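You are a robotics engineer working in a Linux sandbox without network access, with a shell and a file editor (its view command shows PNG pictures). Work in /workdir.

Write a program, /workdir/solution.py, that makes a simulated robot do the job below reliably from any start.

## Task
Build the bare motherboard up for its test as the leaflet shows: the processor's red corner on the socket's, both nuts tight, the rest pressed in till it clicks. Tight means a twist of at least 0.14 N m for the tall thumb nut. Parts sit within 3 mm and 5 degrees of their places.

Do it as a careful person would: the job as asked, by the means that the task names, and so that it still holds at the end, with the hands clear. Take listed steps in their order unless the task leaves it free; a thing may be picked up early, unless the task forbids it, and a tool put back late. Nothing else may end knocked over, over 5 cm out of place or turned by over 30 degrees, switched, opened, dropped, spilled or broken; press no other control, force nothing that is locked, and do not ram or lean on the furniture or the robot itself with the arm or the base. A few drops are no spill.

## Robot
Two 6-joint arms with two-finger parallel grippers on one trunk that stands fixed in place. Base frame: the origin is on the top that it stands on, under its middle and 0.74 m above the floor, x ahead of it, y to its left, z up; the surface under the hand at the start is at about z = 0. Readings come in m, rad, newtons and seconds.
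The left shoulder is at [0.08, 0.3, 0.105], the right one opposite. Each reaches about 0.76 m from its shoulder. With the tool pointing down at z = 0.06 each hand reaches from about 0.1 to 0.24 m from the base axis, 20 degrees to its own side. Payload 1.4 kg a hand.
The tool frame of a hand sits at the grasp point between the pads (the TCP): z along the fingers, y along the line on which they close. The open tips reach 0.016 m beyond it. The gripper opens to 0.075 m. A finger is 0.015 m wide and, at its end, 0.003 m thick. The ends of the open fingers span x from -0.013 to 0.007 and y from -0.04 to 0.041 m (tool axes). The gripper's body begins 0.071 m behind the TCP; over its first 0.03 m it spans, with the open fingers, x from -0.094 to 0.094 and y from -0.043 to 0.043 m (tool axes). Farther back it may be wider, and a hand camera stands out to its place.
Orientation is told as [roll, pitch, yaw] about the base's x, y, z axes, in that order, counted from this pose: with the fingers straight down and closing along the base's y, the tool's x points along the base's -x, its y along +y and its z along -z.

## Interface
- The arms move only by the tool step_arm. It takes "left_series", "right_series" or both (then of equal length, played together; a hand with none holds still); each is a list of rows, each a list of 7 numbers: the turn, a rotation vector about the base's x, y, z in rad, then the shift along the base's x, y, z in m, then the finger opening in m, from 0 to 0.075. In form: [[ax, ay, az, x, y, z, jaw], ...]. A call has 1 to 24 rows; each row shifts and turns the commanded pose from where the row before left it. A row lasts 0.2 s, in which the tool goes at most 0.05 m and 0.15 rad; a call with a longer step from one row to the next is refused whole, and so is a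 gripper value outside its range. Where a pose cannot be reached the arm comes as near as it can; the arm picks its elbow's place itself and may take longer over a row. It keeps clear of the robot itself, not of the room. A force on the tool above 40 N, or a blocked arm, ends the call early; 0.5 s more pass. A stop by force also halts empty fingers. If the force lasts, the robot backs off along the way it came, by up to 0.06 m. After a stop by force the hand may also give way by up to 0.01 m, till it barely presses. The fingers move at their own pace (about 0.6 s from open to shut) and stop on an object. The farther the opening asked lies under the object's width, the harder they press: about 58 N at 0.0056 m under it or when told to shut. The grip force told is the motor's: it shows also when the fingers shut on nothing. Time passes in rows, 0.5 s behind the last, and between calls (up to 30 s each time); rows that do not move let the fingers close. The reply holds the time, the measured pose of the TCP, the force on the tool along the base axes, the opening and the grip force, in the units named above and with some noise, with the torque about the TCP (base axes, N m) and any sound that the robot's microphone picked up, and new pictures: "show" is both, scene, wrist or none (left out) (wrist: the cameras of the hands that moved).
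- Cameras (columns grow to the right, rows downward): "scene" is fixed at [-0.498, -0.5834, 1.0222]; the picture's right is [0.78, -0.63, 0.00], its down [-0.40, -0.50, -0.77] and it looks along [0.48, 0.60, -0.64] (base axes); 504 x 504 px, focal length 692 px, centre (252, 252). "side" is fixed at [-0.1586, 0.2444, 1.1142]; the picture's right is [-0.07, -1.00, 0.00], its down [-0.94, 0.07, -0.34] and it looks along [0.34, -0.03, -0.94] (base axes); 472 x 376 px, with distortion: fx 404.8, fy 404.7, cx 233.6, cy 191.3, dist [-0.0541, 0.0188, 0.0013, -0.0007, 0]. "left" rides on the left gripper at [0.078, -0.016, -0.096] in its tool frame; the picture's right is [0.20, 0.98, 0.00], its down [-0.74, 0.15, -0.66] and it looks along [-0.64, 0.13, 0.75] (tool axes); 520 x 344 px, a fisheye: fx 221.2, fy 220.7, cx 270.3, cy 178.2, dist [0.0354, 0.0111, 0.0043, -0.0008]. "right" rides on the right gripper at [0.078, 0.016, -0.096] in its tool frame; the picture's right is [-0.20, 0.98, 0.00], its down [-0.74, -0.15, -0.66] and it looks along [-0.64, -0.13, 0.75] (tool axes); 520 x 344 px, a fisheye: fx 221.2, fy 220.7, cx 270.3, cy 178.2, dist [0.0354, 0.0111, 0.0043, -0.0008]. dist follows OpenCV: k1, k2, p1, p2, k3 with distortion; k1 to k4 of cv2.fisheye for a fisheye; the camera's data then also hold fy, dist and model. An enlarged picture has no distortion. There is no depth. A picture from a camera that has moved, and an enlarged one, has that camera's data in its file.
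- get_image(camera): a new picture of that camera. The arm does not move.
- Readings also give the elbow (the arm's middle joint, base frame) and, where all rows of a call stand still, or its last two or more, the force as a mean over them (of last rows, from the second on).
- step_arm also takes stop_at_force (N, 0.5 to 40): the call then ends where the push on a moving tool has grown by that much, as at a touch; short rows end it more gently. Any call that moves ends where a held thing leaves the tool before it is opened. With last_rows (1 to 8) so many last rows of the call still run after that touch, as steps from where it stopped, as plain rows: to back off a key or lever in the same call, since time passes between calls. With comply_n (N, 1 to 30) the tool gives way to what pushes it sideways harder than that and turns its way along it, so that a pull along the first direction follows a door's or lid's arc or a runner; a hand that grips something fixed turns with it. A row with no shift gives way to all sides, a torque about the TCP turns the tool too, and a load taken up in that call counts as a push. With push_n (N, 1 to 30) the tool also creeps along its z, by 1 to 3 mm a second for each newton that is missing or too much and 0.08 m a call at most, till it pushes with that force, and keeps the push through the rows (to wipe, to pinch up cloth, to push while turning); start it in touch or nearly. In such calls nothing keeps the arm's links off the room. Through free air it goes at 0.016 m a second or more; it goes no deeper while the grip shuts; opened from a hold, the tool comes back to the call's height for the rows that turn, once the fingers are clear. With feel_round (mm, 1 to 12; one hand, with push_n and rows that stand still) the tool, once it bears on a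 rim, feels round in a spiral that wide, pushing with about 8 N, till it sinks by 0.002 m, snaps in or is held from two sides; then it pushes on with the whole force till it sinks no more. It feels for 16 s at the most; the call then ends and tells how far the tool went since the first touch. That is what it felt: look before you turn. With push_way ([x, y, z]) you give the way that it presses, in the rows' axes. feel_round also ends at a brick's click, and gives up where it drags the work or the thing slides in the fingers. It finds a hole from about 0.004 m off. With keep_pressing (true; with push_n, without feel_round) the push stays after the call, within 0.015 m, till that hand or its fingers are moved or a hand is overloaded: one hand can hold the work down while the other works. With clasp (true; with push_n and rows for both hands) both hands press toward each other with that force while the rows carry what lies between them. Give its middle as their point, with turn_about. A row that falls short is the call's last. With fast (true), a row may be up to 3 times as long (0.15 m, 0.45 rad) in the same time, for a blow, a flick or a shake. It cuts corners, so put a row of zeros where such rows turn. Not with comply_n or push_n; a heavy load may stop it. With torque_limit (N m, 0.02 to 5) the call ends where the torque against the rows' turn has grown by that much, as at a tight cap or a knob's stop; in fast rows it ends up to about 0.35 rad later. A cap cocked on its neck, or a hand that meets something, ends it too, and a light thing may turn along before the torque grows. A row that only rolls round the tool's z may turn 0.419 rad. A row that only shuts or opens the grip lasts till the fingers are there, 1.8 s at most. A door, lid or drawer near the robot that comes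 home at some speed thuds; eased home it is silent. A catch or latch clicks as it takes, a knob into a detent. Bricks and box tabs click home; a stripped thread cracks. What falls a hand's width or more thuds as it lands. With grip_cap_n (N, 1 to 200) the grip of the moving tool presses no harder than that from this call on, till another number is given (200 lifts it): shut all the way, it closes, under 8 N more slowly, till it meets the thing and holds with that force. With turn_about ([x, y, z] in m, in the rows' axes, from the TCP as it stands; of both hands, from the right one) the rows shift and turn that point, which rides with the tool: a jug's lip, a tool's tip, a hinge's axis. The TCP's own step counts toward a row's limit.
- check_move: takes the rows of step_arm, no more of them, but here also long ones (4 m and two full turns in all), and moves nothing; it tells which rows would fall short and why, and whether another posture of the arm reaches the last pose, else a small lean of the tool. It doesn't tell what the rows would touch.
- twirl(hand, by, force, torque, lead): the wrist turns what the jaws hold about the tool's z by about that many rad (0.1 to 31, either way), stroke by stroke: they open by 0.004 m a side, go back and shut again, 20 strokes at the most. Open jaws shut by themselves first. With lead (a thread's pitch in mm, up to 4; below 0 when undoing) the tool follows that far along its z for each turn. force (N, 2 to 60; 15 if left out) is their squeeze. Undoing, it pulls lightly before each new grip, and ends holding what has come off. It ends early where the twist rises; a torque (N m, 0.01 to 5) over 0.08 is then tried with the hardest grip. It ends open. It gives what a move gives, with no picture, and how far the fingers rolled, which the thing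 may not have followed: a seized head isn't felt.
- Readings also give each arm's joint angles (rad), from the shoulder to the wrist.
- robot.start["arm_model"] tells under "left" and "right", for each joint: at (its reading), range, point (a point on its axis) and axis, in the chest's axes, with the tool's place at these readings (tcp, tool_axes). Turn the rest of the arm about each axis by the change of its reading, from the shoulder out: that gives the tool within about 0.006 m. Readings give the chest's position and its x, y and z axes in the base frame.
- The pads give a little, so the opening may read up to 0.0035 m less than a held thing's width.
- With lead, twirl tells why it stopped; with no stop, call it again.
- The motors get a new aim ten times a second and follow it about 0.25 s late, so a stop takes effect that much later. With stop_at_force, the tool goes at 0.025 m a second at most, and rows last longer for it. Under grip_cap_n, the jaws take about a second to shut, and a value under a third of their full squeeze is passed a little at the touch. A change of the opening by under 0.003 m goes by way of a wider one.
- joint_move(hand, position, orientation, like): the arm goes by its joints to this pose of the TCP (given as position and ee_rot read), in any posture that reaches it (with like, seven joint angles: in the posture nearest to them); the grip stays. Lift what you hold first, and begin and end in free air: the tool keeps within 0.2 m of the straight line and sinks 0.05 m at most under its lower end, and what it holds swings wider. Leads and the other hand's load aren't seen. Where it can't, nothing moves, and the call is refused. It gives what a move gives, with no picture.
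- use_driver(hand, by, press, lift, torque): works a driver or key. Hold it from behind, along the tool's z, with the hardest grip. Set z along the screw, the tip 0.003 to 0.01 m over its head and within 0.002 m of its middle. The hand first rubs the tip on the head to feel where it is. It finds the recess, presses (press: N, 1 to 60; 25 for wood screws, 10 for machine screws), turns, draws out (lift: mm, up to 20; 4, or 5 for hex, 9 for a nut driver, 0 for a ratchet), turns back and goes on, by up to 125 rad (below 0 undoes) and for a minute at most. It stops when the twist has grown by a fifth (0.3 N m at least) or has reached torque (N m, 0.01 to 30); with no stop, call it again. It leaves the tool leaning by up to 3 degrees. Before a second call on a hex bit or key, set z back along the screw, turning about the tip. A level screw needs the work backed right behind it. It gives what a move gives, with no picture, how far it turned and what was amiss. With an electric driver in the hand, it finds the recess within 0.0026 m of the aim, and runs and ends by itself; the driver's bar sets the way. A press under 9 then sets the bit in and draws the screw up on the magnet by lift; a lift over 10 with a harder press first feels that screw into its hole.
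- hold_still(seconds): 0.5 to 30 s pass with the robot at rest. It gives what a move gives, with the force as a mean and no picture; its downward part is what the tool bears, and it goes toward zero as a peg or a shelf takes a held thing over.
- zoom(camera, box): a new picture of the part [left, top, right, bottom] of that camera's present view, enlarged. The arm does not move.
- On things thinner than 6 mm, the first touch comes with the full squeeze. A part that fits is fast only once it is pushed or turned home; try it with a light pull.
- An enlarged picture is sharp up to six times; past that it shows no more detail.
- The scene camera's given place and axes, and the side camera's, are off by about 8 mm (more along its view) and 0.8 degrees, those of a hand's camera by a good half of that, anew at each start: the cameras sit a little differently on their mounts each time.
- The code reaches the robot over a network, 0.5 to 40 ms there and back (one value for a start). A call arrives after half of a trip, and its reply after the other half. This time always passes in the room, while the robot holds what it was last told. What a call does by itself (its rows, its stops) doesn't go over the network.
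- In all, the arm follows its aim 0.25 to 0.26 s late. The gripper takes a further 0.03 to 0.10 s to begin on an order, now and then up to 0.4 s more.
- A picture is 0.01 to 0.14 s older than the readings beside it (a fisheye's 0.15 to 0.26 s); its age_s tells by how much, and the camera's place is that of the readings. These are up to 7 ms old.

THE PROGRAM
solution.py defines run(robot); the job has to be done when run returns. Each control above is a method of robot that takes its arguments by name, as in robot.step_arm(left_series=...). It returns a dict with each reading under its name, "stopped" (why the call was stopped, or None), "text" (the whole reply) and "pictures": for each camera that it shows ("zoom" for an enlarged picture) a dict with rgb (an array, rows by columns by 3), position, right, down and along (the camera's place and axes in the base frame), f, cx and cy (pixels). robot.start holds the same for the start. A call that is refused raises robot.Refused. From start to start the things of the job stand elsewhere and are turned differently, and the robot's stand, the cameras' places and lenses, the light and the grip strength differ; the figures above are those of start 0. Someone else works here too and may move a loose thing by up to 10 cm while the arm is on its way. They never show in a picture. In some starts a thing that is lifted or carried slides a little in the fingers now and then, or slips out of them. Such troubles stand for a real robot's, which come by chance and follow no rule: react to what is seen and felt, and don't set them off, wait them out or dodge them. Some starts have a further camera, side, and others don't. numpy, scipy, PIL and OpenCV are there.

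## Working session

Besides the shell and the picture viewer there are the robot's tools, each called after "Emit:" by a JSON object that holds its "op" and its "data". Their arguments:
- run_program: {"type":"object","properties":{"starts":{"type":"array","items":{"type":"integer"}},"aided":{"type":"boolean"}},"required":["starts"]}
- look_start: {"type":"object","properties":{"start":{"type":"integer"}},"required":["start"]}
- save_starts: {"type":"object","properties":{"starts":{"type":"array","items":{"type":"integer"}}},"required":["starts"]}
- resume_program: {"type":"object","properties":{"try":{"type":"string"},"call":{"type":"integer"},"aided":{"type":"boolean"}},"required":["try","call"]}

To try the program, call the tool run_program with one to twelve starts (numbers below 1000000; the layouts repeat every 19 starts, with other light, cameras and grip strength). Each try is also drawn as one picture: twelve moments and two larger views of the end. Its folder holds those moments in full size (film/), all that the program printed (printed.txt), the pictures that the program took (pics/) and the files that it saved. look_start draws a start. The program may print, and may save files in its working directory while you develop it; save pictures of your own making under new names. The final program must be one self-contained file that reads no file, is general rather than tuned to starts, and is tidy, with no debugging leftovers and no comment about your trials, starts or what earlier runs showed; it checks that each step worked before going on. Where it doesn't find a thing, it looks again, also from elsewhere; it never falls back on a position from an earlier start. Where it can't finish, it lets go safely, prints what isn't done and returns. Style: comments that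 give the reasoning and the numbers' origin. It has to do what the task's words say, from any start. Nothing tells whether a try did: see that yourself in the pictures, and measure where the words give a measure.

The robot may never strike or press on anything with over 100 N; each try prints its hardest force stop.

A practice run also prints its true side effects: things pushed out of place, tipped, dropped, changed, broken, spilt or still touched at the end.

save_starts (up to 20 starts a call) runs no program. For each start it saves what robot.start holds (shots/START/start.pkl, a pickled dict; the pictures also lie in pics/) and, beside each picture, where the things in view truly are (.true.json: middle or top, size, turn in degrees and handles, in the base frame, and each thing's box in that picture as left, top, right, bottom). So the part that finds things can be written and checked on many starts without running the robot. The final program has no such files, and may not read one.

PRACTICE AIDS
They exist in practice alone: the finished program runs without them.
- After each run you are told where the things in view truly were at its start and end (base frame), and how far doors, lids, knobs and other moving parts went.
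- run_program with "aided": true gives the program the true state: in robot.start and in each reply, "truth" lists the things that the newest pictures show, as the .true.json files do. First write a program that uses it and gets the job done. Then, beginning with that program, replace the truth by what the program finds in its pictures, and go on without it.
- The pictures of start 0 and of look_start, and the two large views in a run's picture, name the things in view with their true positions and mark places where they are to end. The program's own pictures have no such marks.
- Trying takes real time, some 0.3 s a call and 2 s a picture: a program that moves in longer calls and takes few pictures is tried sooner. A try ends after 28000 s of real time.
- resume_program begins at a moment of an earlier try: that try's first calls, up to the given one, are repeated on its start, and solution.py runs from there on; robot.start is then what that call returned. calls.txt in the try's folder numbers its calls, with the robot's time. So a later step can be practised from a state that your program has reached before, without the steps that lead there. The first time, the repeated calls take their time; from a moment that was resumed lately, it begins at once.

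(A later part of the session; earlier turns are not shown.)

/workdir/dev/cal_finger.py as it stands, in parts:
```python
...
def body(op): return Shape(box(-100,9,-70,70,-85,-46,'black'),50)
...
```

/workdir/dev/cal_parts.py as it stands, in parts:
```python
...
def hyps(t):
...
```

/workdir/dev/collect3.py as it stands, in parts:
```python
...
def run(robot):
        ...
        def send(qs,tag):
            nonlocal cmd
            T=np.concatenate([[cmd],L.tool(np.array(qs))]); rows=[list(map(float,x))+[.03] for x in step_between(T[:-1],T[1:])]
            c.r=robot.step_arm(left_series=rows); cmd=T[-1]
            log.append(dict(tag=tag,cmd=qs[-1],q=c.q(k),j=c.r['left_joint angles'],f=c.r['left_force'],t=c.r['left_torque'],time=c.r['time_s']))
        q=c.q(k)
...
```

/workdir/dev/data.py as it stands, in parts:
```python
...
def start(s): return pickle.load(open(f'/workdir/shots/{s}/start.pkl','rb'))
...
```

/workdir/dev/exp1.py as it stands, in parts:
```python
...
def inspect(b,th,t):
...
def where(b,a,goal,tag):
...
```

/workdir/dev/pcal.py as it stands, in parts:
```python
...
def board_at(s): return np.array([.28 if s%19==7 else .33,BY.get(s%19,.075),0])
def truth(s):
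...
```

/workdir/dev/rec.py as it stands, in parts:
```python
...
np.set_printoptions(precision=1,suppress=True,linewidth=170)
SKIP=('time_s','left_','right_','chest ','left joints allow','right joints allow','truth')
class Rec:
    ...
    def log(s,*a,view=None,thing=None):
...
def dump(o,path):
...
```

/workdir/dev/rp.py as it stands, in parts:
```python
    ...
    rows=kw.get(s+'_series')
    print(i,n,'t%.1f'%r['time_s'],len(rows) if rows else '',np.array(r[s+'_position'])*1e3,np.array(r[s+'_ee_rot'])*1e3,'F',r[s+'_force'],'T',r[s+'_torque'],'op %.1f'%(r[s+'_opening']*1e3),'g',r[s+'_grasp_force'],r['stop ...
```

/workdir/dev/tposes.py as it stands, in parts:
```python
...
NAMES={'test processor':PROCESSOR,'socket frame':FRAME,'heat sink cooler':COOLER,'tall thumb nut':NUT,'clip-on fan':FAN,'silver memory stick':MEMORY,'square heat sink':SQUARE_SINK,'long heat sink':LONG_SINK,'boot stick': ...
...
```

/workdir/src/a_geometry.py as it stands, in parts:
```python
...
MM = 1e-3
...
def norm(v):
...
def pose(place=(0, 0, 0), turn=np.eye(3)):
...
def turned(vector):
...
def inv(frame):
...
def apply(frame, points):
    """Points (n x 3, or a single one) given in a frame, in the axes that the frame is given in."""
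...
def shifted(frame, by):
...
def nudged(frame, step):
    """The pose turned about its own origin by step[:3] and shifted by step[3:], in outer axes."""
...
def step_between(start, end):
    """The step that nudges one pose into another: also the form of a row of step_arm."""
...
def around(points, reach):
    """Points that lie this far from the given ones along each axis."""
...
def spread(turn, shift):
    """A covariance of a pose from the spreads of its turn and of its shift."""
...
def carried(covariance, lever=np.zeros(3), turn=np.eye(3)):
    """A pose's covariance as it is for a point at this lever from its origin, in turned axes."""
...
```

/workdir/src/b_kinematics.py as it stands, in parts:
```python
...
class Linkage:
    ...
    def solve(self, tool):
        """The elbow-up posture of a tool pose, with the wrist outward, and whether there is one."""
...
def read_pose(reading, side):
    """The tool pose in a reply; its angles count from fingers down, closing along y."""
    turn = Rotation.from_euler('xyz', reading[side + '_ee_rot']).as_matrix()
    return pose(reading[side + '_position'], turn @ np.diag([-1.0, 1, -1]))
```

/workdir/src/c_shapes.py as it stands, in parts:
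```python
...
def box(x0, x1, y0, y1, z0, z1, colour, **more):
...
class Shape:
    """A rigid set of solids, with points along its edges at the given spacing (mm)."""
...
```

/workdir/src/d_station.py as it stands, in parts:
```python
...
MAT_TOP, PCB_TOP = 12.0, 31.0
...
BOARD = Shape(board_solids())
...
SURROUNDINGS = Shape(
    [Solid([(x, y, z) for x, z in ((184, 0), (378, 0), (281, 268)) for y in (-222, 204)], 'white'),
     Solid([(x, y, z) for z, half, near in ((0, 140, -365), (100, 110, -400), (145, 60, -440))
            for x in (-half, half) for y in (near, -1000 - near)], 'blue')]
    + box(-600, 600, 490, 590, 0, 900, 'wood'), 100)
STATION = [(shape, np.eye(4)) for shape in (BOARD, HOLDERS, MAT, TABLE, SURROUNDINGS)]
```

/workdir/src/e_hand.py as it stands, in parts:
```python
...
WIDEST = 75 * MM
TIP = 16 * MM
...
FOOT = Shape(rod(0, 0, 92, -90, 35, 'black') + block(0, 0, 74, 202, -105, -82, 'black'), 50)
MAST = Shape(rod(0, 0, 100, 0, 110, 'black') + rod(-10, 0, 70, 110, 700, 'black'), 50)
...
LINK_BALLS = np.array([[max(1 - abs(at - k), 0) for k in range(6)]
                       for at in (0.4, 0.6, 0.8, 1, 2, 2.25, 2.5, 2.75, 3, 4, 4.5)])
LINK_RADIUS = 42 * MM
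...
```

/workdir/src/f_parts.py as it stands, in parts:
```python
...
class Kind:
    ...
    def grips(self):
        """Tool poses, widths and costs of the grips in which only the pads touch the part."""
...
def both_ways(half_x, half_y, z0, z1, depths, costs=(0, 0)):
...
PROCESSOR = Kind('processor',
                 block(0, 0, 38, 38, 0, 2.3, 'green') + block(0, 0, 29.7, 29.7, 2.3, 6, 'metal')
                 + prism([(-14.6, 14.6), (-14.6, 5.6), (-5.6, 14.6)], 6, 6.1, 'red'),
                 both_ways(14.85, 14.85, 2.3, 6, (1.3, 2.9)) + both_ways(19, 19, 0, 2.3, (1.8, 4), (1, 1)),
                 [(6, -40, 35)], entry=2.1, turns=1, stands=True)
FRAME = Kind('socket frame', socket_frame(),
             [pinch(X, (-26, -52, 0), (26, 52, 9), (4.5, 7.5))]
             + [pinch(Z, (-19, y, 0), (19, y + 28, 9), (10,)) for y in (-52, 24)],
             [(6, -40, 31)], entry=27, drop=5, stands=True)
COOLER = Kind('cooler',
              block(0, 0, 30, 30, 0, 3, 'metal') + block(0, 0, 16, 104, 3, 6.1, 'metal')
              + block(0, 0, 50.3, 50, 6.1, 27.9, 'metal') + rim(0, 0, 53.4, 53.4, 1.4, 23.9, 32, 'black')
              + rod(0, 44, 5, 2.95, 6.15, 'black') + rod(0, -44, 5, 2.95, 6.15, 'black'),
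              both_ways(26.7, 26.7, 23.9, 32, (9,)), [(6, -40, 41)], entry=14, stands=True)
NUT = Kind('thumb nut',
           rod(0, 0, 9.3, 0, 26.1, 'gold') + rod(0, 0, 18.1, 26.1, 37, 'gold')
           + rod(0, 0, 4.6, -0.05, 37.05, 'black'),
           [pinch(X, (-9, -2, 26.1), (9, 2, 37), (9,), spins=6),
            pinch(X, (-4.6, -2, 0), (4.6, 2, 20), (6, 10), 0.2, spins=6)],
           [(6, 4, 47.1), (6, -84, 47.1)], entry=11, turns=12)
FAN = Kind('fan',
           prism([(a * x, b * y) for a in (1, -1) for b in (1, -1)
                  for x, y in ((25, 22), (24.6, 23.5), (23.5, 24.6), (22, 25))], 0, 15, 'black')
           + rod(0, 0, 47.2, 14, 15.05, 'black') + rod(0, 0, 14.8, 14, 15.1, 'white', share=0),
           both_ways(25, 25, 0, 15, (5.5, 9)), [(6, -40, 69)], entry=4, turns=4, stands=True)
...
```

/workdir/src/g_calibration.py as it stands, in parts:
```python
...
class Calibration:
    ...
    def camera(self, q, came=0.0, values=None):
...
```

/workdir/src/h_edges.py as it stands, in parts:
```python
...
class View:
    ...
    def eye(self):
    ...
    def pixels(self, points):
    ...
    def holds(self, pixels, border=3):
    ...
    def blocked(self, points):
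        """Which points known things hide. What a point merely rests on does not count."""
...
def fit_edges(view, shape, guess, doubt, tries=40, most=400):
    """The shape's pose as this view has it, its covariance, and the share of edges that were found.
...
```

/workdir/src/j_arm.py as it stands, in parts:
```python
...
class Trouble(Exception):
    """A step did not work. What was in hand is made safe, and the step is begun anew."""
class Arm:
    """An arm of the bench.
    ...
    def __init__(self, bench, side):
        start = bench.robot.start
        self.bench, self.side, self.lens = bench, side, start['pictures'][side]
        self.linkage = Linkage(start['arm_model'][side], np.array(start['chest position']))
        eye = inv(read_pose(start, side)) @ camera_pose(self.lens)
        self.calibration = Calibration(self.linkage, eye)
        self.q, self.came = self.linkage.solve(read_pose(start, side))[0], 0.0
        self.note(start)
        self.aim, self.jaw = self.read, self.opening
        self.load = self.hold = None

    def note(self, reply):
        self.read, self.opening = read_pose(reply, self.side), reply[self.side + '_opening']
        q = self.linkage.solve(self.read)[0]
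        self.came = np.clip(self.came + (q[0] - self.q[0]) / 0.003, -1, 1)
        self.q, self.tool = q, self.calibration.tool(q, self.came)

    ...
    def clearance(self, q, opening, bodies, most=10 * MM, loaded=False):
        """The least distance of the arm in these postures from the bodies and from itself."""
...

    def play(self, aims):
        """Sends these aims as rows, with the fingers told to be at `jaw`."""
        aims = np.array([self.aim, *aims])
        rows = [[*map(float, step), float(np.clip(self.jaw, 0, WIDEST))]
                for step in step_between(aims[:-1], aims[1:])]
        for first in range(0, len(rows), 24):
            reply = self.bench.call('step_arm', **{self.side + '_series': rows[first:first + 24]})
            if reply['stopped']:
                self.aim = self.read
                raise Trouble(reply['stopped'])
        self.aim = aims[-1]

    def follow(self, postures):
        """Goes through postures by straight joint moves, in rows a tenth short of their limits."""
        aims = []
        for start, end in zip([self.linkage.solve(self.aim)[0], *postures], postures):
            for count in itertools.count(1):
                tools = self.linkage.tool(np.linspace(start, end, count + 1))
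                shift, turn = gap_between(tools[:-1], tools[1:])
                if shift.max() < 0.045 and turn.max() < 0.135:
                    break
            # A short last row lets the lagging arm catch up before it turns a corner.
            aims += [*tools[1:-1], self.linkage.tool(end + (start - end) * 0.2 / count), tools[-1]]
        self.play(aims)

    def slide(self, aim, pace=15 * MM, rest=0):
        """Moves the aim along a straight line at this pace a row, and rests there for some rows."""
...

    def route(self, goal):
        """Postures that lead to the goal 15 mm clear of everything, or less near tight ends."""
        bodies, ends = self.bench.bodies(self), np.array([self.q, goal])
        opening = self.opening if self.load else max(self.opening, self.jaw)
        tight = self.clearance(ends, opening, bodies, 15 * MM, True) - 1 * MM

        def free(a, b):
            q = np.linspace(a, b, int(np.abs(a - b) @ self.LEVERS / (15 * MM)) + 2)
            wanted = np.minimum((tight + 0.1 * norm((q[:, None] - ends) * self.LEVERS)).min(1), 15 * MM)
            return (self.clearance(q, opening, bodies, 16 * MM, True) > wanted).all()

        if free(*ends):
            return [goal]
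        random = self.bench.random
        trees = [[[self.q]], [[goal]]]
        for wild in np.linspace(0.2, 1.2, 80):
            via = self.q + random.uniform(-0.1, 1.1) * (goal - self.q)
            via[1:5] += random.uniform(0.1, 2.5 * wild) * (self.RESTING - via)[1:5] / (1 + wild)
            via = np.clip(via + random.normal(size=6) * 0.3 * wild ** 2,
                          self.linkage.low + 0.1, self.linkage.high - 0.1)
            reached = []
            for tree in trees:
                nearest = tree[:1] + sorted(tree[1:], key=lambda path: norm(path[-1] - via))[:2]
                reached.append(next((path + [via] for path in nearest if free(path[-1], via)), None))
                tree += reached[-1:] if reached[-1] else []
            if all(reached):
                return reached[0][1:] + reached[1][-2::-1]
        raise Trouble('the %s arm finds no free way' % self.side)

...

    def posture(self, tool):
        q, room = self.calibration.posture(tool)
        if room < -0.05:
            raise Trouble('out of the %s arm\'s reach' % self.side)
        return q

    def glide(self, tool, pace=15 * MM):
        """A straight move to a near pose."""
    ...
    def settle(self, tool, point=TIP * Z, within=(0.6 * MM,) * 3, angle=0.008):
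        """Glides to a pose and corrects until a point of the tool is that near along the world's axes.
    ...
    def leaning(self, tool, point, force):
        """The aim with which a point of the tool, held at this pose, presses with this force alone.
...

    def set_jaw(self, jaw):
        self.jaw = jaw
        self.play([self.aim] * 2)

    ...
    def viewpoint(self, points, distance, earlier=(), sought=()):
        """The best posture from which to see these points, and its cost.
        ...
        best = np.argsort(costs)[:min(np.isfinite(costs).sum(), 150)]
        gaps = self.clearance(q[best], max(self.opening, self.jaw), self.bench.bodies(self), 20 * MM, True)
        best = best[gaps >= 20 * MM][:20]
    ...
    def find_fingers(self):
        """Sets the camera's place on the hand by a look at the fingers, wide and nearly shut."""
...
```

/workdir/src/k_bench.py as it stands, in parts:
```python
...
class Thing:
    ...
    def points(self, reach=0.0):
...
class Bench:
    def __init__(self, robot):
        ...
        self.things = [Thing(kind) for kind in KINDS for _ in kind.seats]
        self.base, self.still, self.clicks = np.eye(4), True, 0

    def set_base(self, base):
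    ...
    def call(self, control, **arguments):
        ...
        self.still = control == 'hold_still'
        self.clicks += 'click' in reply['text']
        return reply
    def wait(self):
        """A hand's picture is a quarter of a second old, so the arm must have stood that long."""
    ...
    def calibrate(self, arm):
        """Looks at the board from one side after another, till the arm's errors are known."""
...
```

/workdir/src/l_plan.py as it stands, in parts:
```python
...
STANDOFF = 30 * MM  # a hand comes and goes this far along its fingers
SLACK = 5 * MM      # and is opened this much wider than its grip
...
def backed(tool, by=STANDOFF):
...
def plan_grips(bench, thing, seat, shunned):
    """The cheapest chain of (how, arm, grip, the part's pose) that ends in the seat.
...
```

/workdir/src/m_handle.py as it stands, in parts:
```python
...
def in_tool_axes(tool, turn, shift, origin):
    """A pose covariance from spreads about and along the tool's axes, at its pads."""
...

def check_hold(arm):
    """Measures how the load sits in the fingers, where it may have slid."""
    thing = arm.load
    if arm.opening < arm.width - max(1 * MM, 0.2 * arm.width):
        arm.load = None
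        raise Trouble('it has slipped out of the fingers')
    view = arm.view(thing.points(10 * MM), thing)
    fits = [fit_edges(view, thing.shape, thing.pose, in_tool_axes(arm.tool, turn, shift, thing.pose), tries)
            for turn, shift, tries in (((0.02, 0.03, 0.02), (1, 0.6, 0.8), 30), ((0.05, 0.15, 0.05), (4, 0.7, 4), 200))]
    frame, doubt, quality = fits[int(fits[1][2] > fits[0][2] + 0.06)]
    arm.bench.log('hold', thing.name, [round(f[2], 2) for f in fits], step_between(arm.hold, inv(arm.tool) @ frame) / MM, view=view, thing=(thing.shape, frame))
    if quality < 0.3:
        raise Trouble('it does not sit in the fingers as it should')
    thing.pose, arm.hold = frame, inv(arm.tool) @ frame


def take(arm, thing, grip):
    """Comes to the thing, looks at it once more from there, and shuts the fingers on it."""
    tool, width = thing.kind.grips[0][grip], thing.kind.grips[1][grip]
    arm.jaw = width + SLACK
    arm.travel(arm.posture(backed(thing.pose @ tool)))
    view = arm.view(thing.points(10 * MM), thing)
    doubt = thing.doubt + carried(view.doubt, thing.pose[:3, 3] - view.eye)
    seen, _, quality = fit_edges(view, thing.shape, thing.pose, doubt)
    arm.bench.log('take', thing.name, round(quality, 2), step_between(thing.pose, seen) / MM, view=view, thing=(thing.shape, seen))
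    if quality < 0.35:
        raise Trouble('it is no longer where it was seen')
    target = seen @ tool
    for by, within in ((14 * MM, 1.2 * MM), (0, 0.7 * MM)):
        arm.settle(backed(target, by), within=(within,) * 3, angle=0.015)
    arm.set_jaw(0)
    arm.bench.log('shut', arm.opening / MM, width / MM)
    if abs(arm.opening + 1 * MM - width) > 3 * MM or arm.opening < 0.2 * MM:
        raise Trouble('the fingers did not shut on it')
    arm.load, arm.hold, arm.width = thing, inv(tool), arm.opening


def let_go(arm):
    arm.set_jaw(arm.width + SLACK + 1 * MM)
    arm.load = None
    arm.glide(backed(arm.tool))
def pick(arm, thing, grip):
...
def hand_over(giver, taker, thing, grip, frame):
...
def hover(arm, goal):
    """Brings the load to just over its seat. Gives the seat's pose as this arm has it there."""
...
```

View /tmp/m.png

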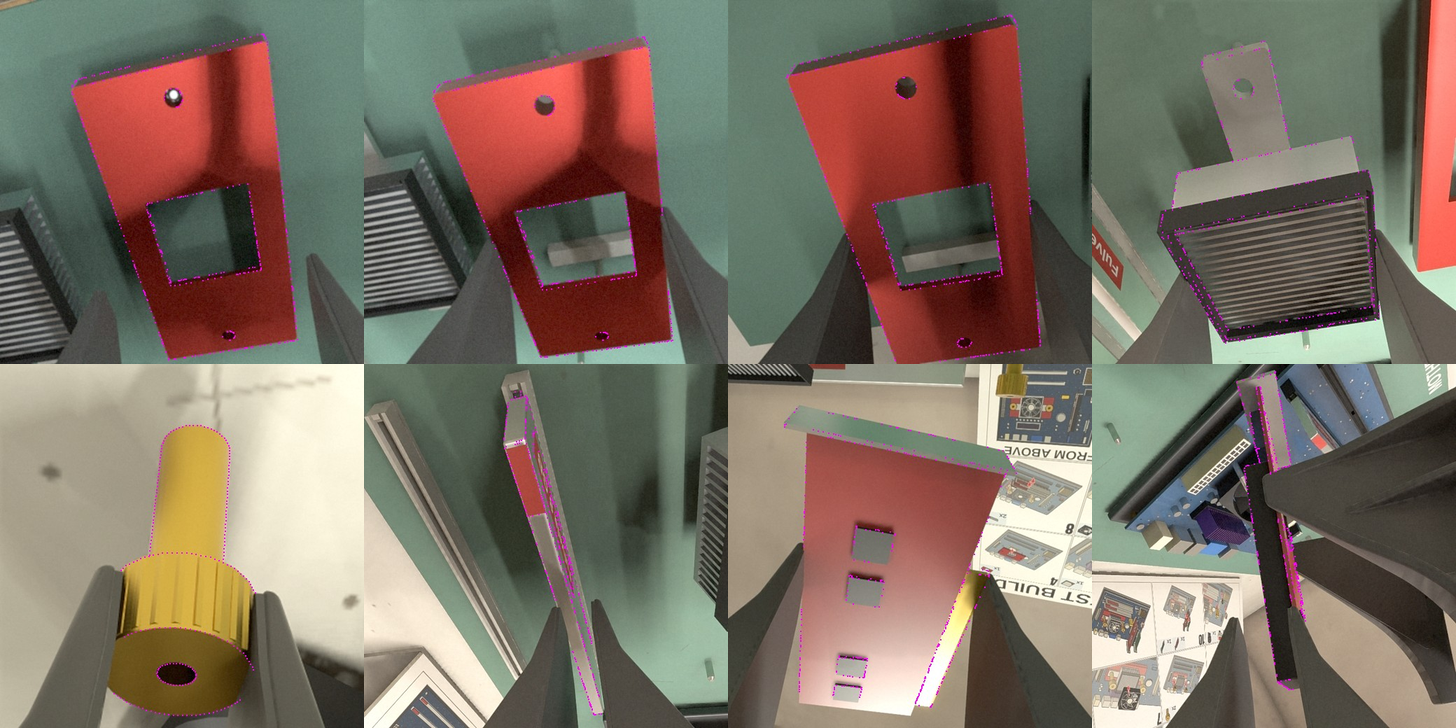

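```bash
cd /workdir && python3 - <<'EOF'
import re
def sub(path,old,new,count=1):
    s=open(path).read(); assert old in s,(path,old); open(path,'w').write(s.replace(old,new,count))
def between(path,a,b,new):
    s=open(path).read(); i=s.index(a); j=s.index(b,i) if b else len(s); open(path,'w').write(s[:i]+new+s[j:])
open('dev/ed.py','w').write('''def sub(path,old,new,count=1):
    path='/workdir/'+path; s=open(path).read(); assert old in s,(path,old); open(path,'w').write(s.replace(old,new,count))
def between(path,a,b,new):
    path='/workdir/'+path; s=open(path).read(); i=s.index(a); j=s.index(b,i) if b else len(s); open(path,'w').write(s[:i]+new+s[j:])
''')
sub('src/e_hand.py','(0.4, 0.6, 0.8, 1, 2,','(0.55, 0.8, 1, 2,')
sub('src/f_parts.py',"both_ways(14.85, 14.85, 2.3, 6, (1.3, 2.9)) + both_ways(19, 19, 0, 2.3, (1.8, 4), (1, 1))","both_ways(14.85, 14.85, 2.3, 6, (3.1,)) + both_ways(14.85, 14.85, 2.3, 6, (1.5,), (4, 4))\n                 + both_ways(19, 19, 0, 2.3, (1.8, 4), (1, 1))")
sub('src/d_station.py',"STATION = [","""# Till a place has been seen, a part may stand there up to the graphics card's height.
UNSEEN = Shape(box(-450, 450, -700, 490, 0, 80, 'table'), 100)
STATION = [""")
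between('src/j_arm.py','    def play(self','    def follow','''    def play(self, aims, **options):
        """Sends these aims as rows, with the fingers told to be at `jaw`."""
        aims = np.array([self.aim, *aims])
        rows = [[*map(float, step), float(np.clip(self.jaw, 0, WIDEST))]
                for step in step_between(aims[:-1], aims[1:])]
        for first in range(0, len(rows), 24):
            options[self.side + '_series'] = rows[first:first + 24]
            reply = self.bench.call('step_arm', **options)
            if reply['stopped']:
                self.aim, self.adrift = self.read, True
                raise Trouble(reply['stopped'])
        self.aim = aims[-1]

    def renew_aim(self):
        """Rows only add to the commanded pose, and a stop leaves it in doubt. A joint move to where
        the hand already is states it outright."""
        reply = self.bench.call('hold_still', seconds=0.5)
        self.aim = self.read
        try:
            self.bench.call('joint_move', hand=self.side, position=list(reply[self.side + '_position']),
                            orientation=list(reply[self.side + '_ee_rot']),
                            like=list(reply[self.side + '_joint angles']))
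        except self.bench.robot.Refused:
            return
        self.adrift = False

''')
sub('src/j_arm.py',"self.aim, self.jaw = self.read, self.opening","self.aim, self.jaw, self.adrift = self.read, self.opening, False")
sub('src/j_arm.py',"        q = self.linkage.solve(self.read)[0]\n        self.came","        self.twist = reply[self.side + '_torque'][2]\n        q = self.linkage.solve(self.read)[0]\n        self.came")
between('src/j_arm.py','    def route(self','    def posture(self','''    def route(self, goal, margin):
        """Postures that lead to the goal this far clear of everything, or less near tight ends.

        Two trees of straight moves grow from the ends, toward random postures, till they meet."""
        bodies, ends = self.bench.bodies(self), np.array([self.q, goal])
        opening = self.opening if self.load else max(self.opening, self.jaw)
        tight = self.clearance(ends, opening, bodies, margin, True) - 1 * MM

        def advance(a, b):
            q = np.linspace(a, b, int(np.abs(a - b) @ self.LEVERS / margin) + 2)
            wanted = np.minimum((tight + 0.1 * norm((q[:, None] - ends) * self.LEVERS)).min(1), margin)
            for first in range(0, len(q), 12):
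                free = self.clearance(q[first:first + 12], opening, bodies, margin, True) >= wanted[first:first + 12]
                if not free.all():
                    return q[max(first + np.argmin(free) - 2, 0)]
            return b

        if advance(self.q, goal) is goal:
            return [goal]
        random, trees = self.bench.random, [[[self.q]], [[goal]]]
        for tree in trees:
            lifted, room = self.calibration.posture(shifted(self.calibration.tool(tree[0][0]), 0.05 * Z))
            tree += [tree[0] + [advance(tree[0][0], lifted)]] if room > 0.02 else []
        for wild in np.linspace(0.2, 1.2, 100):
            via = self.q + random.uniform(-0.1, 1.1) * (goal - self.q)
            via[1:5] += random.uniform(0.1, 2.5 * wild) * (self.RESTING - via)[1:5] / (1 + wild)
            via = np.clip(via + random.normal(size=6) * 0.3 * wild ** 2,
                          self.linkage.low + 0.1, self.linkage.high - 0.1)
            for tree in trees:
                nearest = min(tree, key=lambda path: norm((path[-1] - via) * self.LEVERS) * random.uniform(1, 2))
                tree.append(nearest + [advance(nearest[-1], via)])
            if all(tree[-1][-1] is via for tree in trees):
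                path, short = trees[0][-1] + trees[1][-1][-2::-1], [0]
                while short[-1] < len(path) - 1:
                    short.append(next(k for k in range(len(path) - 1, 0, -1)
                                      if k == short[-1] + 1 or advance(path[short[-1]], path[k]) is path[k]))
                return [path[k] for k in short[1:]]
        return None

    def travel(self, goal):
        """Goes to a posture by a free way. Friction leaves a joint up to 0.03 rad short."""
        for allowed in (0.02, 0.05, 0.05):
            if np.abs(goal - self.q).max() > allowed:
                way = self.route(goal, 15 * MM) or self.route(goal, 7 * MM)
                if not way:
                    raise Trouble('the %s arm finds no free way' % self.side)
                self.follow(way)
                if self.adrift or np.abs(goal - self.q).max() > 0.05:
                    self.bench.log('AGAIN', (goal - self.q) * 1e3)
                    self.renew_aim()
        if np.abs(goal - self.q).max() > 0.1:
            raise Trouble('the %s arm did not get where it was sent' % self.side)

''')
sub('src/j_arm.py','''    def set_jaw(self, jaw):
        self.jaw = jaw
        self.play([self.aim] * 2)''','''    def set_jaw(self, jaw, **options):
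        self.jaw = jaw
        self.play([self.aim] * 2, **options)''')
sub('src/k_bench.py',"self.clicks += 'click' in reply['text']","self.clicks += bool(re.search('heard:.*(snap|click)', reply['text']))")
sub('src/k_bench.py',"self.base, self.still, self.clicks = np.eye(4), True, 0","self.base, self.still, self.clicks = np.eye(4), True, 0\n        self.unseen = [(UNSEEN, np.eye(4))]")
sub('src/j_arm.py',"bodies, ends = self.bench.bodies(self), np","bodies, ends = self.bench.bodies(self) + self.bench.unseen, np")
sub('src/j_arm.py',"gaps = self.clearance(q[best], max(self.opening, self.jaw), self.bench.bodies(self), 20 * MM, True)","bodies = self.bench.bodies(self) + self.bench.unseen\n        gaps = self.clearance(q[best], max(self.opening, self.jaw), bodies, 20 * MM, True)")
open('src/k_bench.py','a').write('''
    def survey(self, arm, places):
        """Views in which each of these places shows from two sides, at a millimetre a pixel."""
        wanted, views, shown = np.full(len(places), 2.0), [], []
        while (wanted > 0).sum() > 2:
            near = (norm(places[:, None] - places) < 0.13) & (wanted > 0)
            near = near[np.argmax(np.sqrt(near @ wanted) - 20 * norm(places - self.hand_place(arm)) - 99 * (wanted <= 0))]
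            earlier = [view.eye for view, mask in zip(views, shown) if mask[near].mean() > 0.3]
            q = arm.viewpoint(places[near], 0.27, earlier)[0]
            wanted[near] -= 0.4
            if q is None:
                continue
            arm.travel(q)
            view = arm.view(around(places[near], 0.06))
            mask = (view.holds(view.pixels(places), 20) & ~view.blocked(places)
                    & (norm(places - view.eye) < 1.3 * MM * view.f))
            wanted[mask] -= np.where(near, 0.6, 1)[mask]
            views.append(view)
            shown.append(mask)
            self.log('survey', arm.side, near.sum(), mask.sum(), view.f, view=view)
        self.log('covered', np.bincount(np.sum(shown, 0)) if shown else 0)
        return views

    def hand_place(self, arm):
        return arm.tool[:3, 3] * [1, 1, 0]

    def places(self, arm):
        """Points over the free table that are nearer to this arm than to the other."""
        places = np.array(list(itertools.product(np.arange(-270, 241, 30), np.arange(-420, 461, 30), [20]))) * MM
        fixed = [body for body in self.bodies(*self.arms) if body[0] in (SURROUNDINGS, MAST, FOOT)]
        places = places[clearance(places[:, None], 0.0, fixed) > 0]
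        places[(np.abs(places[:, :2]) < BOARD.half[:2]).all(1), 2] += PCB_TOP * MM
        own, other = (norm(places - apply(self.base, a.linkage.foot)) for a in (arm, self.other(arm)))
        return places[own < other]
''')
between('src/m_handle.py','def check_hold','def let_go','''def check_hold(arm):
    """Measures how the load sits in the fingers. They centre it and set its turn about their own
    length, but it may have slid or swung between them."""
    thing = arm.load
    arm.bench.wait()
    if arm.opening < arm.width - max(1 * MM, 0.2 * arm.width):
        arm.load = None
        raise Trouble('it has slipped out of the fingers')
    view = arm.view(thing.points(10 * MM), thing)
    guess = arm.tool @ arm.grasp
    fits = [fit_edges(view, thing.shape, guess, in_tool_axes(arm.tool, turn, shift, guess), tries)
            for turn, shift, tries in (((0.01, 0.015, 0.005), (0.8, 0.25, 0.6), 30), ((0.03, 0.15, 0.01), (4, 0.3, 4), 200))]
    slid = int(fits[1][2] > fits[0][2] + 0.06)
    frame, doubt, quality = fits[slid]
    arm.bench.log('hold', thing.name, [round(f[2], 2) for f in fits], step_between(arm.grasp, inv(arm.tool) @ frame) / MM, view=view, thing=(thing.shape, frame))
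    if quality < 0.3:
        raise Trouble('it does not sit in the fingers as it should')
    thing.pose, arm.hold = frame, inv(arm.tool) @ frame
    arm.grasp = arm.hold if slid else arm.grasp


def overlap(shape, tool):
    """How far a hand must back off from a grip till its fingers are past the part."""
    x, _, z = apply(inv(tool), shape.edge_points).T
    return np.max(np.interp(x / MM, (-55, -9, 10, 40), (-43, 16, 16, -43)) * MM - z)


def take(arm, thing, grip):
    """Comes to the thing, looks at it once more from there, and shuts the fingers on it."""
    tool, width = thing.kind.grips[0][grip], thing.kind.grips[1][grip]
    arm.jaw = width + SLACK
    arm.travel(arm.posture(backed(thing.pose @ tool)))
    view = arm.view(thing.points(10 * MM), thing)
    doubt = thing.doubt + carried(view.doubt, thing.pose[:3, 3] - view.eye)
    seen, _, quality = fit_edges(view, thing.shape, thing.pose, doubt)
    arm.bench.log('take', thing.name, round(quality, 2), step_between(thing.pose, seen) / MM, view=view, thing=(thing.shape, seen))
    if quality < 0.35:
        raise Trouble('it is no longer where it was seen')
    target = seen @ tool
    arm.settle(backed(target, min(overlap(thing.shape, tool) + 6 * MM, STANDOFF)), within=(1.2 * MM,) * 3, angle=0.015)
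    arm.settle(target, within=(0.9 * MM, 0.9 * MM, 0.6 * MM), angle=0.015)
    # Shutting centres the part and squares it to the pads; the rest of the miss stays.
    miss = step_between(pose(TIP * Z), inv(target) @ arm.tool @ pose(TIP * Z)) * [1, 1, 0, 1, 0, 1]
    arm.set_jaw(0)
    arm.bench.log('shut', arm.opening / MM, width / MM, miss / MM)
    if abs(arm.opening + 1 * MM - width) > 3 * MM or arm.opening < 0.2 * MM:
        raise Trouble('the fingers did not shut on it')
    arm.load, arm.width = thing, arm.opening
    arm.hold = arm.grasp = inv(backed(tool @ nudged(pose(TIP * Z), miss), TIP))


''')
sub('dev/rec.py',"'truth')","'truth','stops so far')")
EOF
cat > dev/exp2.py <<'EOF'
import os; os.environ['OMP_NUM_THREADS']='1'
from exp1 import *
def begin(robot,st):
    b=Bench(robot); b.log=robot.log; b.set_base(pose(-board_at(st)+[.015,-.015,0])); L,R=b.arms
    R.slide(nudged(R.aim,[0,-.35,0,0,0,.11]),.03); L.slide(shifted(L.aim,.02*Z))
    for a in (R,L):
        a.travel(np.r_[a.q[0]*.5,Arm.RESTING[1:]]); e=a.calibration.eye; ok=a.find_fingers(); b.log('fingers',a.side,ok,step_between(e,a.calibration.eye)/MM)
    for a in (L,R):
        b.calibrate(a); c=a.calibration
        b.log('cal',len(c.sights),np.abs([step_between(c.camera(q,k)@inv(C),np.eye(4)) for q,k,C,_ in c.sights]).mean(0)/MM)
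        b.survey(a,b.places(a))
        a.travel(Arm.RESTING)
    r0=R.read; b.log('before',step_between(R.aim,R.read)/MM); R.renew_aim(); b.log('renew',R.adrift,step_between(r0,R.read)/MM); R.play([R.aim]*2); b.log('renew',step_between(r0,R.read)/MM)
    b.unseen=[]
    return b
def tr(b,name):
    return [((np.array(x['centre'])-board_at(b.st)-NAMES[name].shape.middle)/MM,x['yaw'],x['tilt']) for x in b.robot.truth if x['name']==name]
def tighten(b,a,th,goal,most):
    up=pose((0,0,(37-8+16)*MM),np.diag([-1.,1,-1])); yaws=np.arange(0,6.28,.05)
    q,room=a.calibration.posture(goal@turned(np.outer(yaws,Z))@up); mid=yaws[np.argmin(np.abs(q[:,5]))]
    yaws=mid+np.arange(-1.75,1.76,.125); q,room=a.calibration.posture(shifted(goal,.008*Z)@turned(np.outer(yaws,Z))@up); yaws=yaws[room>.03][::-1]
    b.log('yaws',len(yaws),room.min())
    rise=max(th.pose[2,3]-goal[2,3],0)
    def tools(r): return shifted(goal,r*Z)@turned(np.outer(yaws,Z))@up
    def aims(r): return a.linkage.tool(a.calibration.posture(tools(r))[0])
    a.set_jaw(.028); a.load=None; a.glide(backed(a.tool,.018))
    v=a.view(th.points(.012),th); G,_,qq=fit_edges(v,th.shape,shifted(goal,rise*Z),spread(.05,.002),100); b.log('nut on',qq,step_between(goal,G)/MM,tr(b,'tall thumb nut'),view=v,thing=(th.shape,G))
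    a.follow([a.posture(tools(rise+.018)[0])]); hard=0
    for s in range(14):
        a.settle(tools(rise)[0],within=(1.2*MM,)*3,angle=.02); a.set_jaw(0,grip_cap_n=10); out=[]
        A=aims(rise-.003)
        for k in range(1,len(A),7):
            a.play(A[k:k+7]); r=b.robot.last; out.append((a.twist*1e3,step_between(a.aim,a.read)[2]*1e3,(a.tool[2,3]-tools(0)[0,2,3])*1e3))
        rise=max(a.tool[2,3]-tools(0)[0,2,3],0); out=np.array(out); g=r[a.side+'_grasp_force']
        a.set_jaw(.028)
        v=a.view(th.points(.012),th); G,_,qq=fit_edges(v,th.shape,shifted(goal,rise*Z),spread(.03,.002),100)
        b.log('stroke',s,'tq',out[:,0],'lag',out[:,1],'z',out[:,2],'g',g,'seen',qq,step_between(goal,G)[[0,1,5]]/MM,tr(b,'tall thumb nut'),view=v,thing=(th.shape,G))
        a.play(aims(rise+.005)[::-1])
        hard+=out[-1,0]>130
        if hard>=2: break
    dump((b,th,goal),'ck_%d_tight.pkl'%b.robot.n)
    a.settle(tools(0)[0],within=(1.2*MM,)*3,angle=.02); a.set_jaw(0,grip_cap_n=200); out=[]; T0=tools(0)[0]
    for k in range(1,25):
        a.glide(nudged(T0,[0,0,-.015*k,0,0,0])); out.append((a.twist*1e3,step_between(T0,a.tool)[2]*1e3))
        if a.twist>most: break
    b.log('final',np.array(out).T)
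    a.glide(a.tool); a.set_jaw(.028); a.glide(backed(a.tool))
def do(b,th,t,seat):
    inspect(b,th,t); K=th.kind; sh=np.zeros((2,len(K.grips[0])))
    if K is FRAME and b.st%2==0: sh+=5*(apply(K.grips[0],TIP*Z)[:,2]>.003)
    chain=plan_grips(b,th,seat,sh)
    b.log('plan',b.plan_cost,[(h,a.side,int(g)) for h,a,g,f in chain])
    for how,a,g,F in chain:
        if how!='hand': 
            if not b.other(a).load: b.other(a).travel(Arm.RESTING)
        if how=='pick': pick(a,th,g)
        if how=='pick' and K is FRAME:
            dump((b,th,chain),'ck_%d_frame.pkl'%b.robot.n); b.call('hold_still',seconds=6); check_hold(a)
        if how=='hand': hand_over(b.other(a),a,th,g,F)
        if how=='rest':
            h=[x for x in b.arms if x.load][0]; h.travel(h.posture(shifted(F,.02*Z)@inv(h.hold))); h.settle(shifted(F,.003*Z)@inv(h.hold),within=(2*MM,2*MM,MM)); h.glide(shifted(h.tool,-.004*Z),2*MM); let_go(h); th.pose=F; th.doubt=spread(.02,.002)
            if h is not a: h.travel(Arm.RESTING)
            pick(a,th,g)
        if how=='seat':
            goal=hover(a,F); where(b,a,goal,'hover'); dump((b,th,goal),'ck_%d_hover.pkl'%b.robot.n)
            pt=a.hold[:3,3]; n0=b.clicks
            def level(): return shifted(goal,max(th.pose[2,3]-goal[2,3],-3*MM)*Z)@inv(a.hold)
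            a.slide(shifted(a.aim,-min(K.entry+4*MM,9*MM)*Z),2.5*MM); where(b,a,goal,'down')
            if K.entry>.01 and th.pose[2,3]-goal[2,3]<K.entry-.003: a.slide(shifted(a.aim,-(K.entry-K.drop-5*MM)*Z),2.5*MM); where(b,a,goal,'down2')
            a.slide(a.leaning(level(),pt,-3*Z),4*MM); where(b,a,goal,'3N')
            a.play(a.leaning(level(),pt,np.array([(1.2*np.cos(x),1.2*np.sin(x),-2.5) for x in np.arange(8)*np.pi/3]+[(0,0,-3)]))); where(b,a,goal,'wiggle')
            if K is NUT:
                a.glide(level()); tighten(b,a,th,goal,1.5 if b.st%3==0 and seat[1]<0 else .35)
            else:
                if K in (FAN,) or (K in (COOLER,PROCESSOR) and b.st%2):
                  for f in (8,14,20):
                    a.slide(a.leaning(level(),pt,-f*Z),10*MM,2); where(b,a,goal,'push%d'%f)
                    if b.clicks>n0: break
                a.glide(level()); let_go(a)
            th.pose=F; v=a.view(th.points(.012),th); G,_,q=fit_edges(v,th.shape,goal,spread(.03,.002),100)
            b.log('seated?',q,step_between(goal,G)/MM,tr(b,t['name']),view=v,thing=(th.shape,G))
def run(robot):
    st=int(os.getcwd().split('start')[-1].split('_')[0]); robot=Rec(robot)
    b=begin(robot,st%19); b.st=st%19; T=[t for t in truth(st%19) if t['name'] in NAMES]; todo=[]
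    for th in b.things:
        t=next((t for t in T if NAMES[t['name']] is th.kind),None)
        if t is None: continue
        T=[x for x in T if x is not t]; R=hyps(t)[0][0]; th.pose=pose(t['at']-R@th.shape.middle,R)
        if th.kind in (PROCESSOR,FRAME,COOLER,NUT,FAN): todo.append((th,t,th.kind.seats[sum(x[0].kind is th.kind for x in todo)]))
    b.todo=todo
    while b.todo:
        dump(b,'ck_%d.pkl'%robot.n); th,t,seat=b.todo.pop(0)
        try: do(b,th,t,seat)
        except Trouble as e:
            b.log('TROUBLE',e); return
EOF
cat > dev/fake.py <<'EOF'
"""kinematic stand-in for the robot, for offline tests of planning and control flow"""
from rec import *
import data
from a_geometry import *
from b_kinematics import read_pose
class Fake:
    class Refused(Exception): pass
    def __init__(s,st):
        s.start=data.start(st); s.T={k:read_pose(s.start,k) for k in('left','right')}; s.op=dict(left=.075,right=.075); s.t=0; s.width=lambda side:0; s.sound=''; s.tw=0
    def reply(s):
        r=dict(time_s=s.t,stopped=None,text=s.sound,pictures={},truth=[dict(name='x')])
        for k,T in s.T.items():
            r.update({k+'_position':T[:3,3].tolist(),k+'_ee_rot':Rotation.from_matrix(T[:3,:3]@np.diag([-1.,1,-1])).as_euler('xyz').tolist(),k+'_opening':s.op[k],k+'_force':[0,0,0],k+'_torque':[0,0,s.tw],k+'_grasp_force':0,k+'_joint angles':[0]*7})
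        return r
    def step_arm(s,**kw):
        for k in s.T:
            for row in kw.get(k+'_series',[]):
                if norm(row[:3])>.15 or norm(row[3:6])>.05: raise s.Refused('row too long %s'%row)
                s.T[k]=nudged(s.T[k],row[:6]); s.t+=.2
                if row[6]>0: s.op[k]=row[6]; setattr(s,k,row[6])
                else: s.op[k]=max(getattr(s,k)-.0058,0)
        s.t+=.5; return s.reply()
    def hold_still(s,seconds): s.t+=seconds+.5; return s.reply()
    def joint_move(s,**kw): return s.reply()
    def zoom(s,camera,box): return dict(pictures=dict(zoom=dict(rgb=np.zeros((520,520,3),np.uint8),f=260/np.tan(min(max(box[2]-box[0],box[3]-box[1])/442*1.1,1.2)),cx=260,cy=260+130)))
EOF
cat > /tmp/t3.py <<'EOF'
import sys,os; sys.path.insert(0,'/workdir/dev'); os.makedirs('/tmp/f_start%s'%sys.argv[1],exist_ok=True); os.chdir('/tmp/f_start%s'%sys.argv[1])
import exp2,exp1,m_handle,j_arm,h_edges
from fake import *
fe=lambda view,shape,guess,doubt,*a,**k:(guess,doubt*.01,.9)
for m in (exp1,exp2,m_handle,j_arm,h_edges): m.fit_edges=fe
exp2.run(Fake(int(sys.argv[1])))
EOF
cat solution.py; sed -i 's/exp1/exp2/' solution.py; OMP_NUM_THREADS=1 python3 /tmp/t3.py 6; grep -E "plan|TROUBLE|covered|yaws|survey" /tmp/f_start6/log.txt | cut -c1-150
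```

```text
import sys; sys.path.insert(0,'/workdir/dev')
from exp1 import run
#44 t56 c1 survey left 58 89 312.25 v1
#47 t60 c1 survey left 60 100 340.57 v2
#50 t63 c1 survey left 54 113 338.82 v3
#53 t68 c1 survey left 58 77 340.57 v4
#56 t74 c1 survey left 39 110 285.24 v5
#59 t76 c1 survey left 46 96 386.39 v6
#62 t82 c1 survey left 31 34 388.47 v7
#65 t87 c2 survey left 15 62 396.96 v8
#68 t91 c2 survey left 20 102 301.41 v9
#71 t94 c2 survey left 13 25 534.22 v10
#74 t97 c2 survey left 4 30 605.39 v11
#77 t101 c2 survey left 28 31 537.62 v12
#80 t106 c2 survey left 9 15 593.14 v13
#83 t112 c2 survey left 10 40 585.2 v14
#86 t114 c2 survey left 2 17 991.98 v15
#89 t118 c2 survey left 7 28 801.79 v16
#92 t120 c2 survey left 4 18 738.62 v17
#95 t123 c2 survey left 1 7 1168.15 v18
#98 t128 c2 survey left 1 13 1002.15 v19
#98 t128 c2 covered [  0   8  48 101  90  29  10   5]
#127 t169 c3 survey right 51 77 372.22 v20
#130 t173 c3 survey right 57 83 353.16 v21
#133 t176 c3 survey right 51 105 337.08 v22
#136 t180 c3 survey right 35 74 320.27 v23
#139 t183 c3 survey right 33 92 407.95 v24
#142 t188 c3 survey right 18 40 366.36 v25
#145 t192 c3 survey right 8 66 493.02 v26
#148 t195 c3 survey right 8 25 421.71 v27
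#151 t200 c3 survey right 14 36 593.14 v28
#154 t202 c3 survey right 6 19 694.18 v29
#158 t210 c3 survey right 2 0 822.68 v30
#161 t212 c3 survey right 2 5 683.8 v31
#164 t215 c3 survey right 3 4 852.1 v32
#167 t217 c3 survey right 2 6 953.19 v33
#170 t219 c3 survey right 2 21 900.04 v34
#173 t222 c3 survey right 1 0 1154.59 v35
#176 t224 c4 survey right 1 0 1256.32 v36
#179 t229 c4 survey right 1 8 1456.1 v37
#182 t231 c4 survey right 1 13 1272.27 v38
#182 t231 c4 covered [ 4  8 22 27 58 36 18  3]
#192 t242 c5 plan 6.75 [('pick', 'left', 8), ('seat', 'left', 8)]
#223 t276 c5 plan 3.09 [('pick', 'left', 178), ('seat', 'left', 178)]
#257 t320 c6 plan 1.36 [('pick', 'right', 99), ('seat', 'right', 99)]
#288 t357 c7 plan 1.84 [('pick', 'right', 166), ('seat', 'right', 166)]
#308 t381 c7 yaws 0 -1.0Traceback (most recent call last):
  File "/tmp/t3.py", line 6, in <module>
    exp2.run(Fake(int(sys.argv[1])))
    ~~~~~~~~^^^^^^^^^^^^^^^^^^^^^^^^
  File "/workdir/dev/exp2.py", line 93, in run
    try: do(b,th,t,seat)
         ~~^^^^^^^^^^^^^
  File "/workdir/dev/exp2.py", line 73, in do
    a.glide(level()); tighten(b,a,th,goal,1.5 if b.st%3==0 and seat[1]<0 else .35)
                      ~~~~~~~^^^^^^^^^^^^^^^^^^^^^^^^^^^^^^^^^^^^^^^^^^^^^^^^^^^^^
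  File "/workdir/dev/exp2.py", line 28, in tighten
    a.follow([a.posture(tools(rise+.018)[0])]); hard=0
                        ~~~~~~~~~~~~~~~~^^^
IndexError: index 0 is out of bounds for axis 0 with size 0
```

```bash
cd /workdir && python3 - <<'EOF'
import sys; sys.path.insert(0,'dev')
from ed import *
between('src/k_bench.py',"        wanted, views, shown =","            self.log('survey'",'''        wanted, views, shown = np.ones(len(places)), [], []
        patches = norm(places[:, None] - places) < 0.13
        while (patches @ wanted).max(initial=0) > 3:
            gains = patches @ wanted
            patch = patches[np.argmax(np.sqrt(gains) - 10 * norm(places - arm.tool[:3, 3]) - 99 * (gains <= 3))]
            patch = patch & (wanted > 0.1 * wanted[patch].max())
            earlier = [view.eye for view, mask in zip(views, shown) if mask[patch].mean() > 0.3]
            q = arm.viewpoint(places[patch], 0.27, earlier)[0]
            wanted[patch] *= 0.6
            if q is None:
                continue
            arm.travel(q)
            view = arm.view(around(places[patch], 0.08))
            mask = (view.holds(view.pixels(places), 20) & ~view.blocked(places)
                    & (norm(places - view.eye) < 1.3 * MM * view.f))
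            wanted[mask] *= np.where(patch, 0.33, 0.2)[mask]
            views.append(view)
            shown.append(mask)
''')
between('src/k_bench.py',"    def hand_place","    def places","")
between('dev/exp2.py',"    up=pose((0,0,(37","    def tools(r)",'''    up=pose((0,0,(37-8+16)*MM),np.diag([-1.,1,-1]))
    def span(a):
        yaws=np.arange(0,6.28,.05); q,room=a.calibration.posture(goal@turned(np.outer(yaws,Z))@up); mid=yaws[np.argmin(np.abs(q[:,5]))]
        yaws=mid+np.arange(-1.75,1.76,.125); q,room=a.calibration.posture(shifted(goal,.015*Z)@turned(np.outer(yaws,Z))@up)
        runs=[r[room[r]>.03] for r in np.split(np.arange(len(yaws)),np.flatnonzero(room<=.03))]; r=max(runs,key=len); return yaws[r][::-1],room[r].sum()
    rise=max(th.pose[2,3]-goal[2,3],0)
''')
sub('dev/exp2.py',"    a.follow([a.posture(tools(rise+.018)[0])]); hard=0","""    a=max(b.arms,key=lambda a:span(a)[1]); yaws=span(a)[0]; b.log('yaws',a.side,len(yaws)); b.other(a).travel(Arm.RESTING); a.jaw=.028
    a.travel(a.posture(tools(rise+.02)[0])); a.settle(tools(rise+.012)[0],within=(1.5*MM,)*3,angle=.02); hard=0""")
EOF
for s in 6 13 9; do OMP_NUM_THREADS=1 python3 /tmp/t3.py $s; grep -E "plan|TROUBLE|covered|yaws" /tmp/f_start$s/log.txt | cut -c1-150; grep -c survey /tmp/f_start$s/log.txt; done
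```

```text
0
0
0Traceback (most recent call last):
  File "/tmp/t3.py", line 6, in <module>
    exp2.run(Fake(int(sys.argv[1])))
    ~~~~~~~~^^^^^^^^^^^^^^^^^^^^^^^^
  File "/workdir/dev/exp2.py", line 86, in run
    b=begin(robot,st%19); b.st=st%19; T=[t for t in truth(st%19) if t['name'] in NAMES]; todo=[]
  File "/workdir/dev/exp2.py", line 11, in begin
    b.survey(a,b.places(a))
    ~~~~~~~~^^^^^^^^^^^^^^^
  File "/workdir/src/k_bench.py", line 105, in survey
    self.log('survey', arm.side, near.sum(), mask.sum(), view.f, view=view)
                                 ^^^^
NameError: name 'near' is not defined
Traceback (most recent call last):
  File "/tmp/t3.py", line 6, in <module>
    exp2.run(Fake(int(sys.argv[1])))
    ~~~~~~~~^^^^^^^^^^^^^^^^^^^^^^^^
  File "/workdir/dev/exp2.py", line 86, in run
    b=begin(robot,st%19); b.st=st%19; T=[t for t in truth(st%19) if t['name'] in NAMES]; todo=[]
  File "/workdir/dev/exp2.py", line 11, in begin
    b.survey(a,b.places(a))
    ~~~~~~~~^^^^^^^^^^^^^^^
  File "/workdir/src/k_bench.py", line 105, in survey
    self.log('survey', arm.side, near.sum(), mask.sum(), view.f, view=view)
                                 ^^^^
NameError: name 'near' is not defined
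Traceback (most recent call last):
  File "/tmp/t3.py", line 6, in <module>
    exp2.run(Fake(int(sys.argv[1])))
    ~~~~~~~~^^^^^^^^^^^^^^^^^^^^^^^^
  File "/workdir/dev/exp2.py", line 86, in run
    b=begin(robot,st%19); b.st=st%19; T=[t for t in truth(st%19) if t['name'] in NAMES]; todo=[]
  File "/workdir/dev/exp2.py", line 11, in begin
    b.survey(a,b.places(a))
    ~~~~~~~~^^^^^^^^^^^^^^^
  File "/workdir/src/k_bench.py", line 105, in survey
    self.log('survey', arm.side, near.sum(), mask.sum(), view.f, view=view)
                                 ^^^^
NameError: name 'near' is not defined
```

```bash
cd /workdir && sed -i 's/arm.side, near.sum()/arm.side, patch.sum()/' src/k_bench.py; for s in 6 13 9; do OMP_NUM_THREADS=1 python3 /tmp/t3.py $s 2>&1 | tail -4; grep -E "plan|TROUBLE|covered|yaws" /tmp/f_start$s/log.txt | cut -c1-150; grep -c survey /tmp/f_start$s/log.txt; done
```

```text
#81 t102 c2 covered [  2  13  59 108  78  22   9]
#127 t164 c2 covered [ 1 19 61 55 32  7  1]
#137 t176 c4 plan 6.75 [('pick', 'left', 8), ('seat', 'left', 8)]
#168 t210 c4 plan 3.09 [('pick', 'left', 178), ('seat', 'left', 178)]
#202 t256 c4 plan 1.36 [('pick', 'right', 99), ('seat', 'right', 99)]
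#232 t284 c5 plan 1.84 [('pick', 'right', 166), ('seat', 'right', 166)]
#256 t309 c6 yaws left 29
#450 t596 c7 plan 1.68 [('pick', 'left', 162), ('seat', 'left', 162)]
#474 t618 c7 yaws left 29
#668 t908 c8 plan 1.6 [('pick', 'right', 296), ('seat', 'right', 296)]
20
#70 t81 c2 covered [  2  16  62 106  35  18   4]
#123 t161 c3 covered [ 6 37 52 81 28  9  7  1]
#133 t173 c4 plan 6.64 [('pick', 'right', 3), ('seat', 'right', 3)]
#165 t210 c4 plan 1.56 [('pick', 'right', 185), ('seat', 'right', 185)]
#197 t248 c5 plan 1.29 [('pick', 'right', 148), ('seat', 'right', 148)]
#230 t284 c5 plan 1.66 [('pick', 'right', 132), ('seat', 'right', 132)]
#254 t305 c6 yaws right 29
#447 t593 c7 plan 1.67 [('pick', 'right', 162), ('seat', 'right', 162)]
#471 t619 c7 yaws right 29
#664 t905 c10 TROUBLE no grip takes it to its seat
19
#92 t105 c2 covered [  6  24  94 120  69  59  21  13   1]
#132 t168 c3 covered [ 1 15 50  5]
#142 t182 c4 plan 6.57 [('pick', 'left', 2), ('seat', 'left', 2)]
#174 t218 c5 plan 1.5 [('pick', 'left', 184), ('seat', 'left', 184)]
#206 t257 c5 plan 1.29 [('pick', 'left', 148), ('seat', 'left', 148)]
#239 t293 c6 plan 1.65 [('pick', 'left', 152), ('seat', 'left', 152)]
#263 t317 c6 yaws left 29
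#457 t605 c7 plan 1.63 [('pick', 'left', 146), ('seat', 'left', 146)]
#481 t627 c7 yaws left 29
#675 t912 c8 plan 1.38 [('pick', 'left', 185), ('seat', 'left', 185)]
21
```

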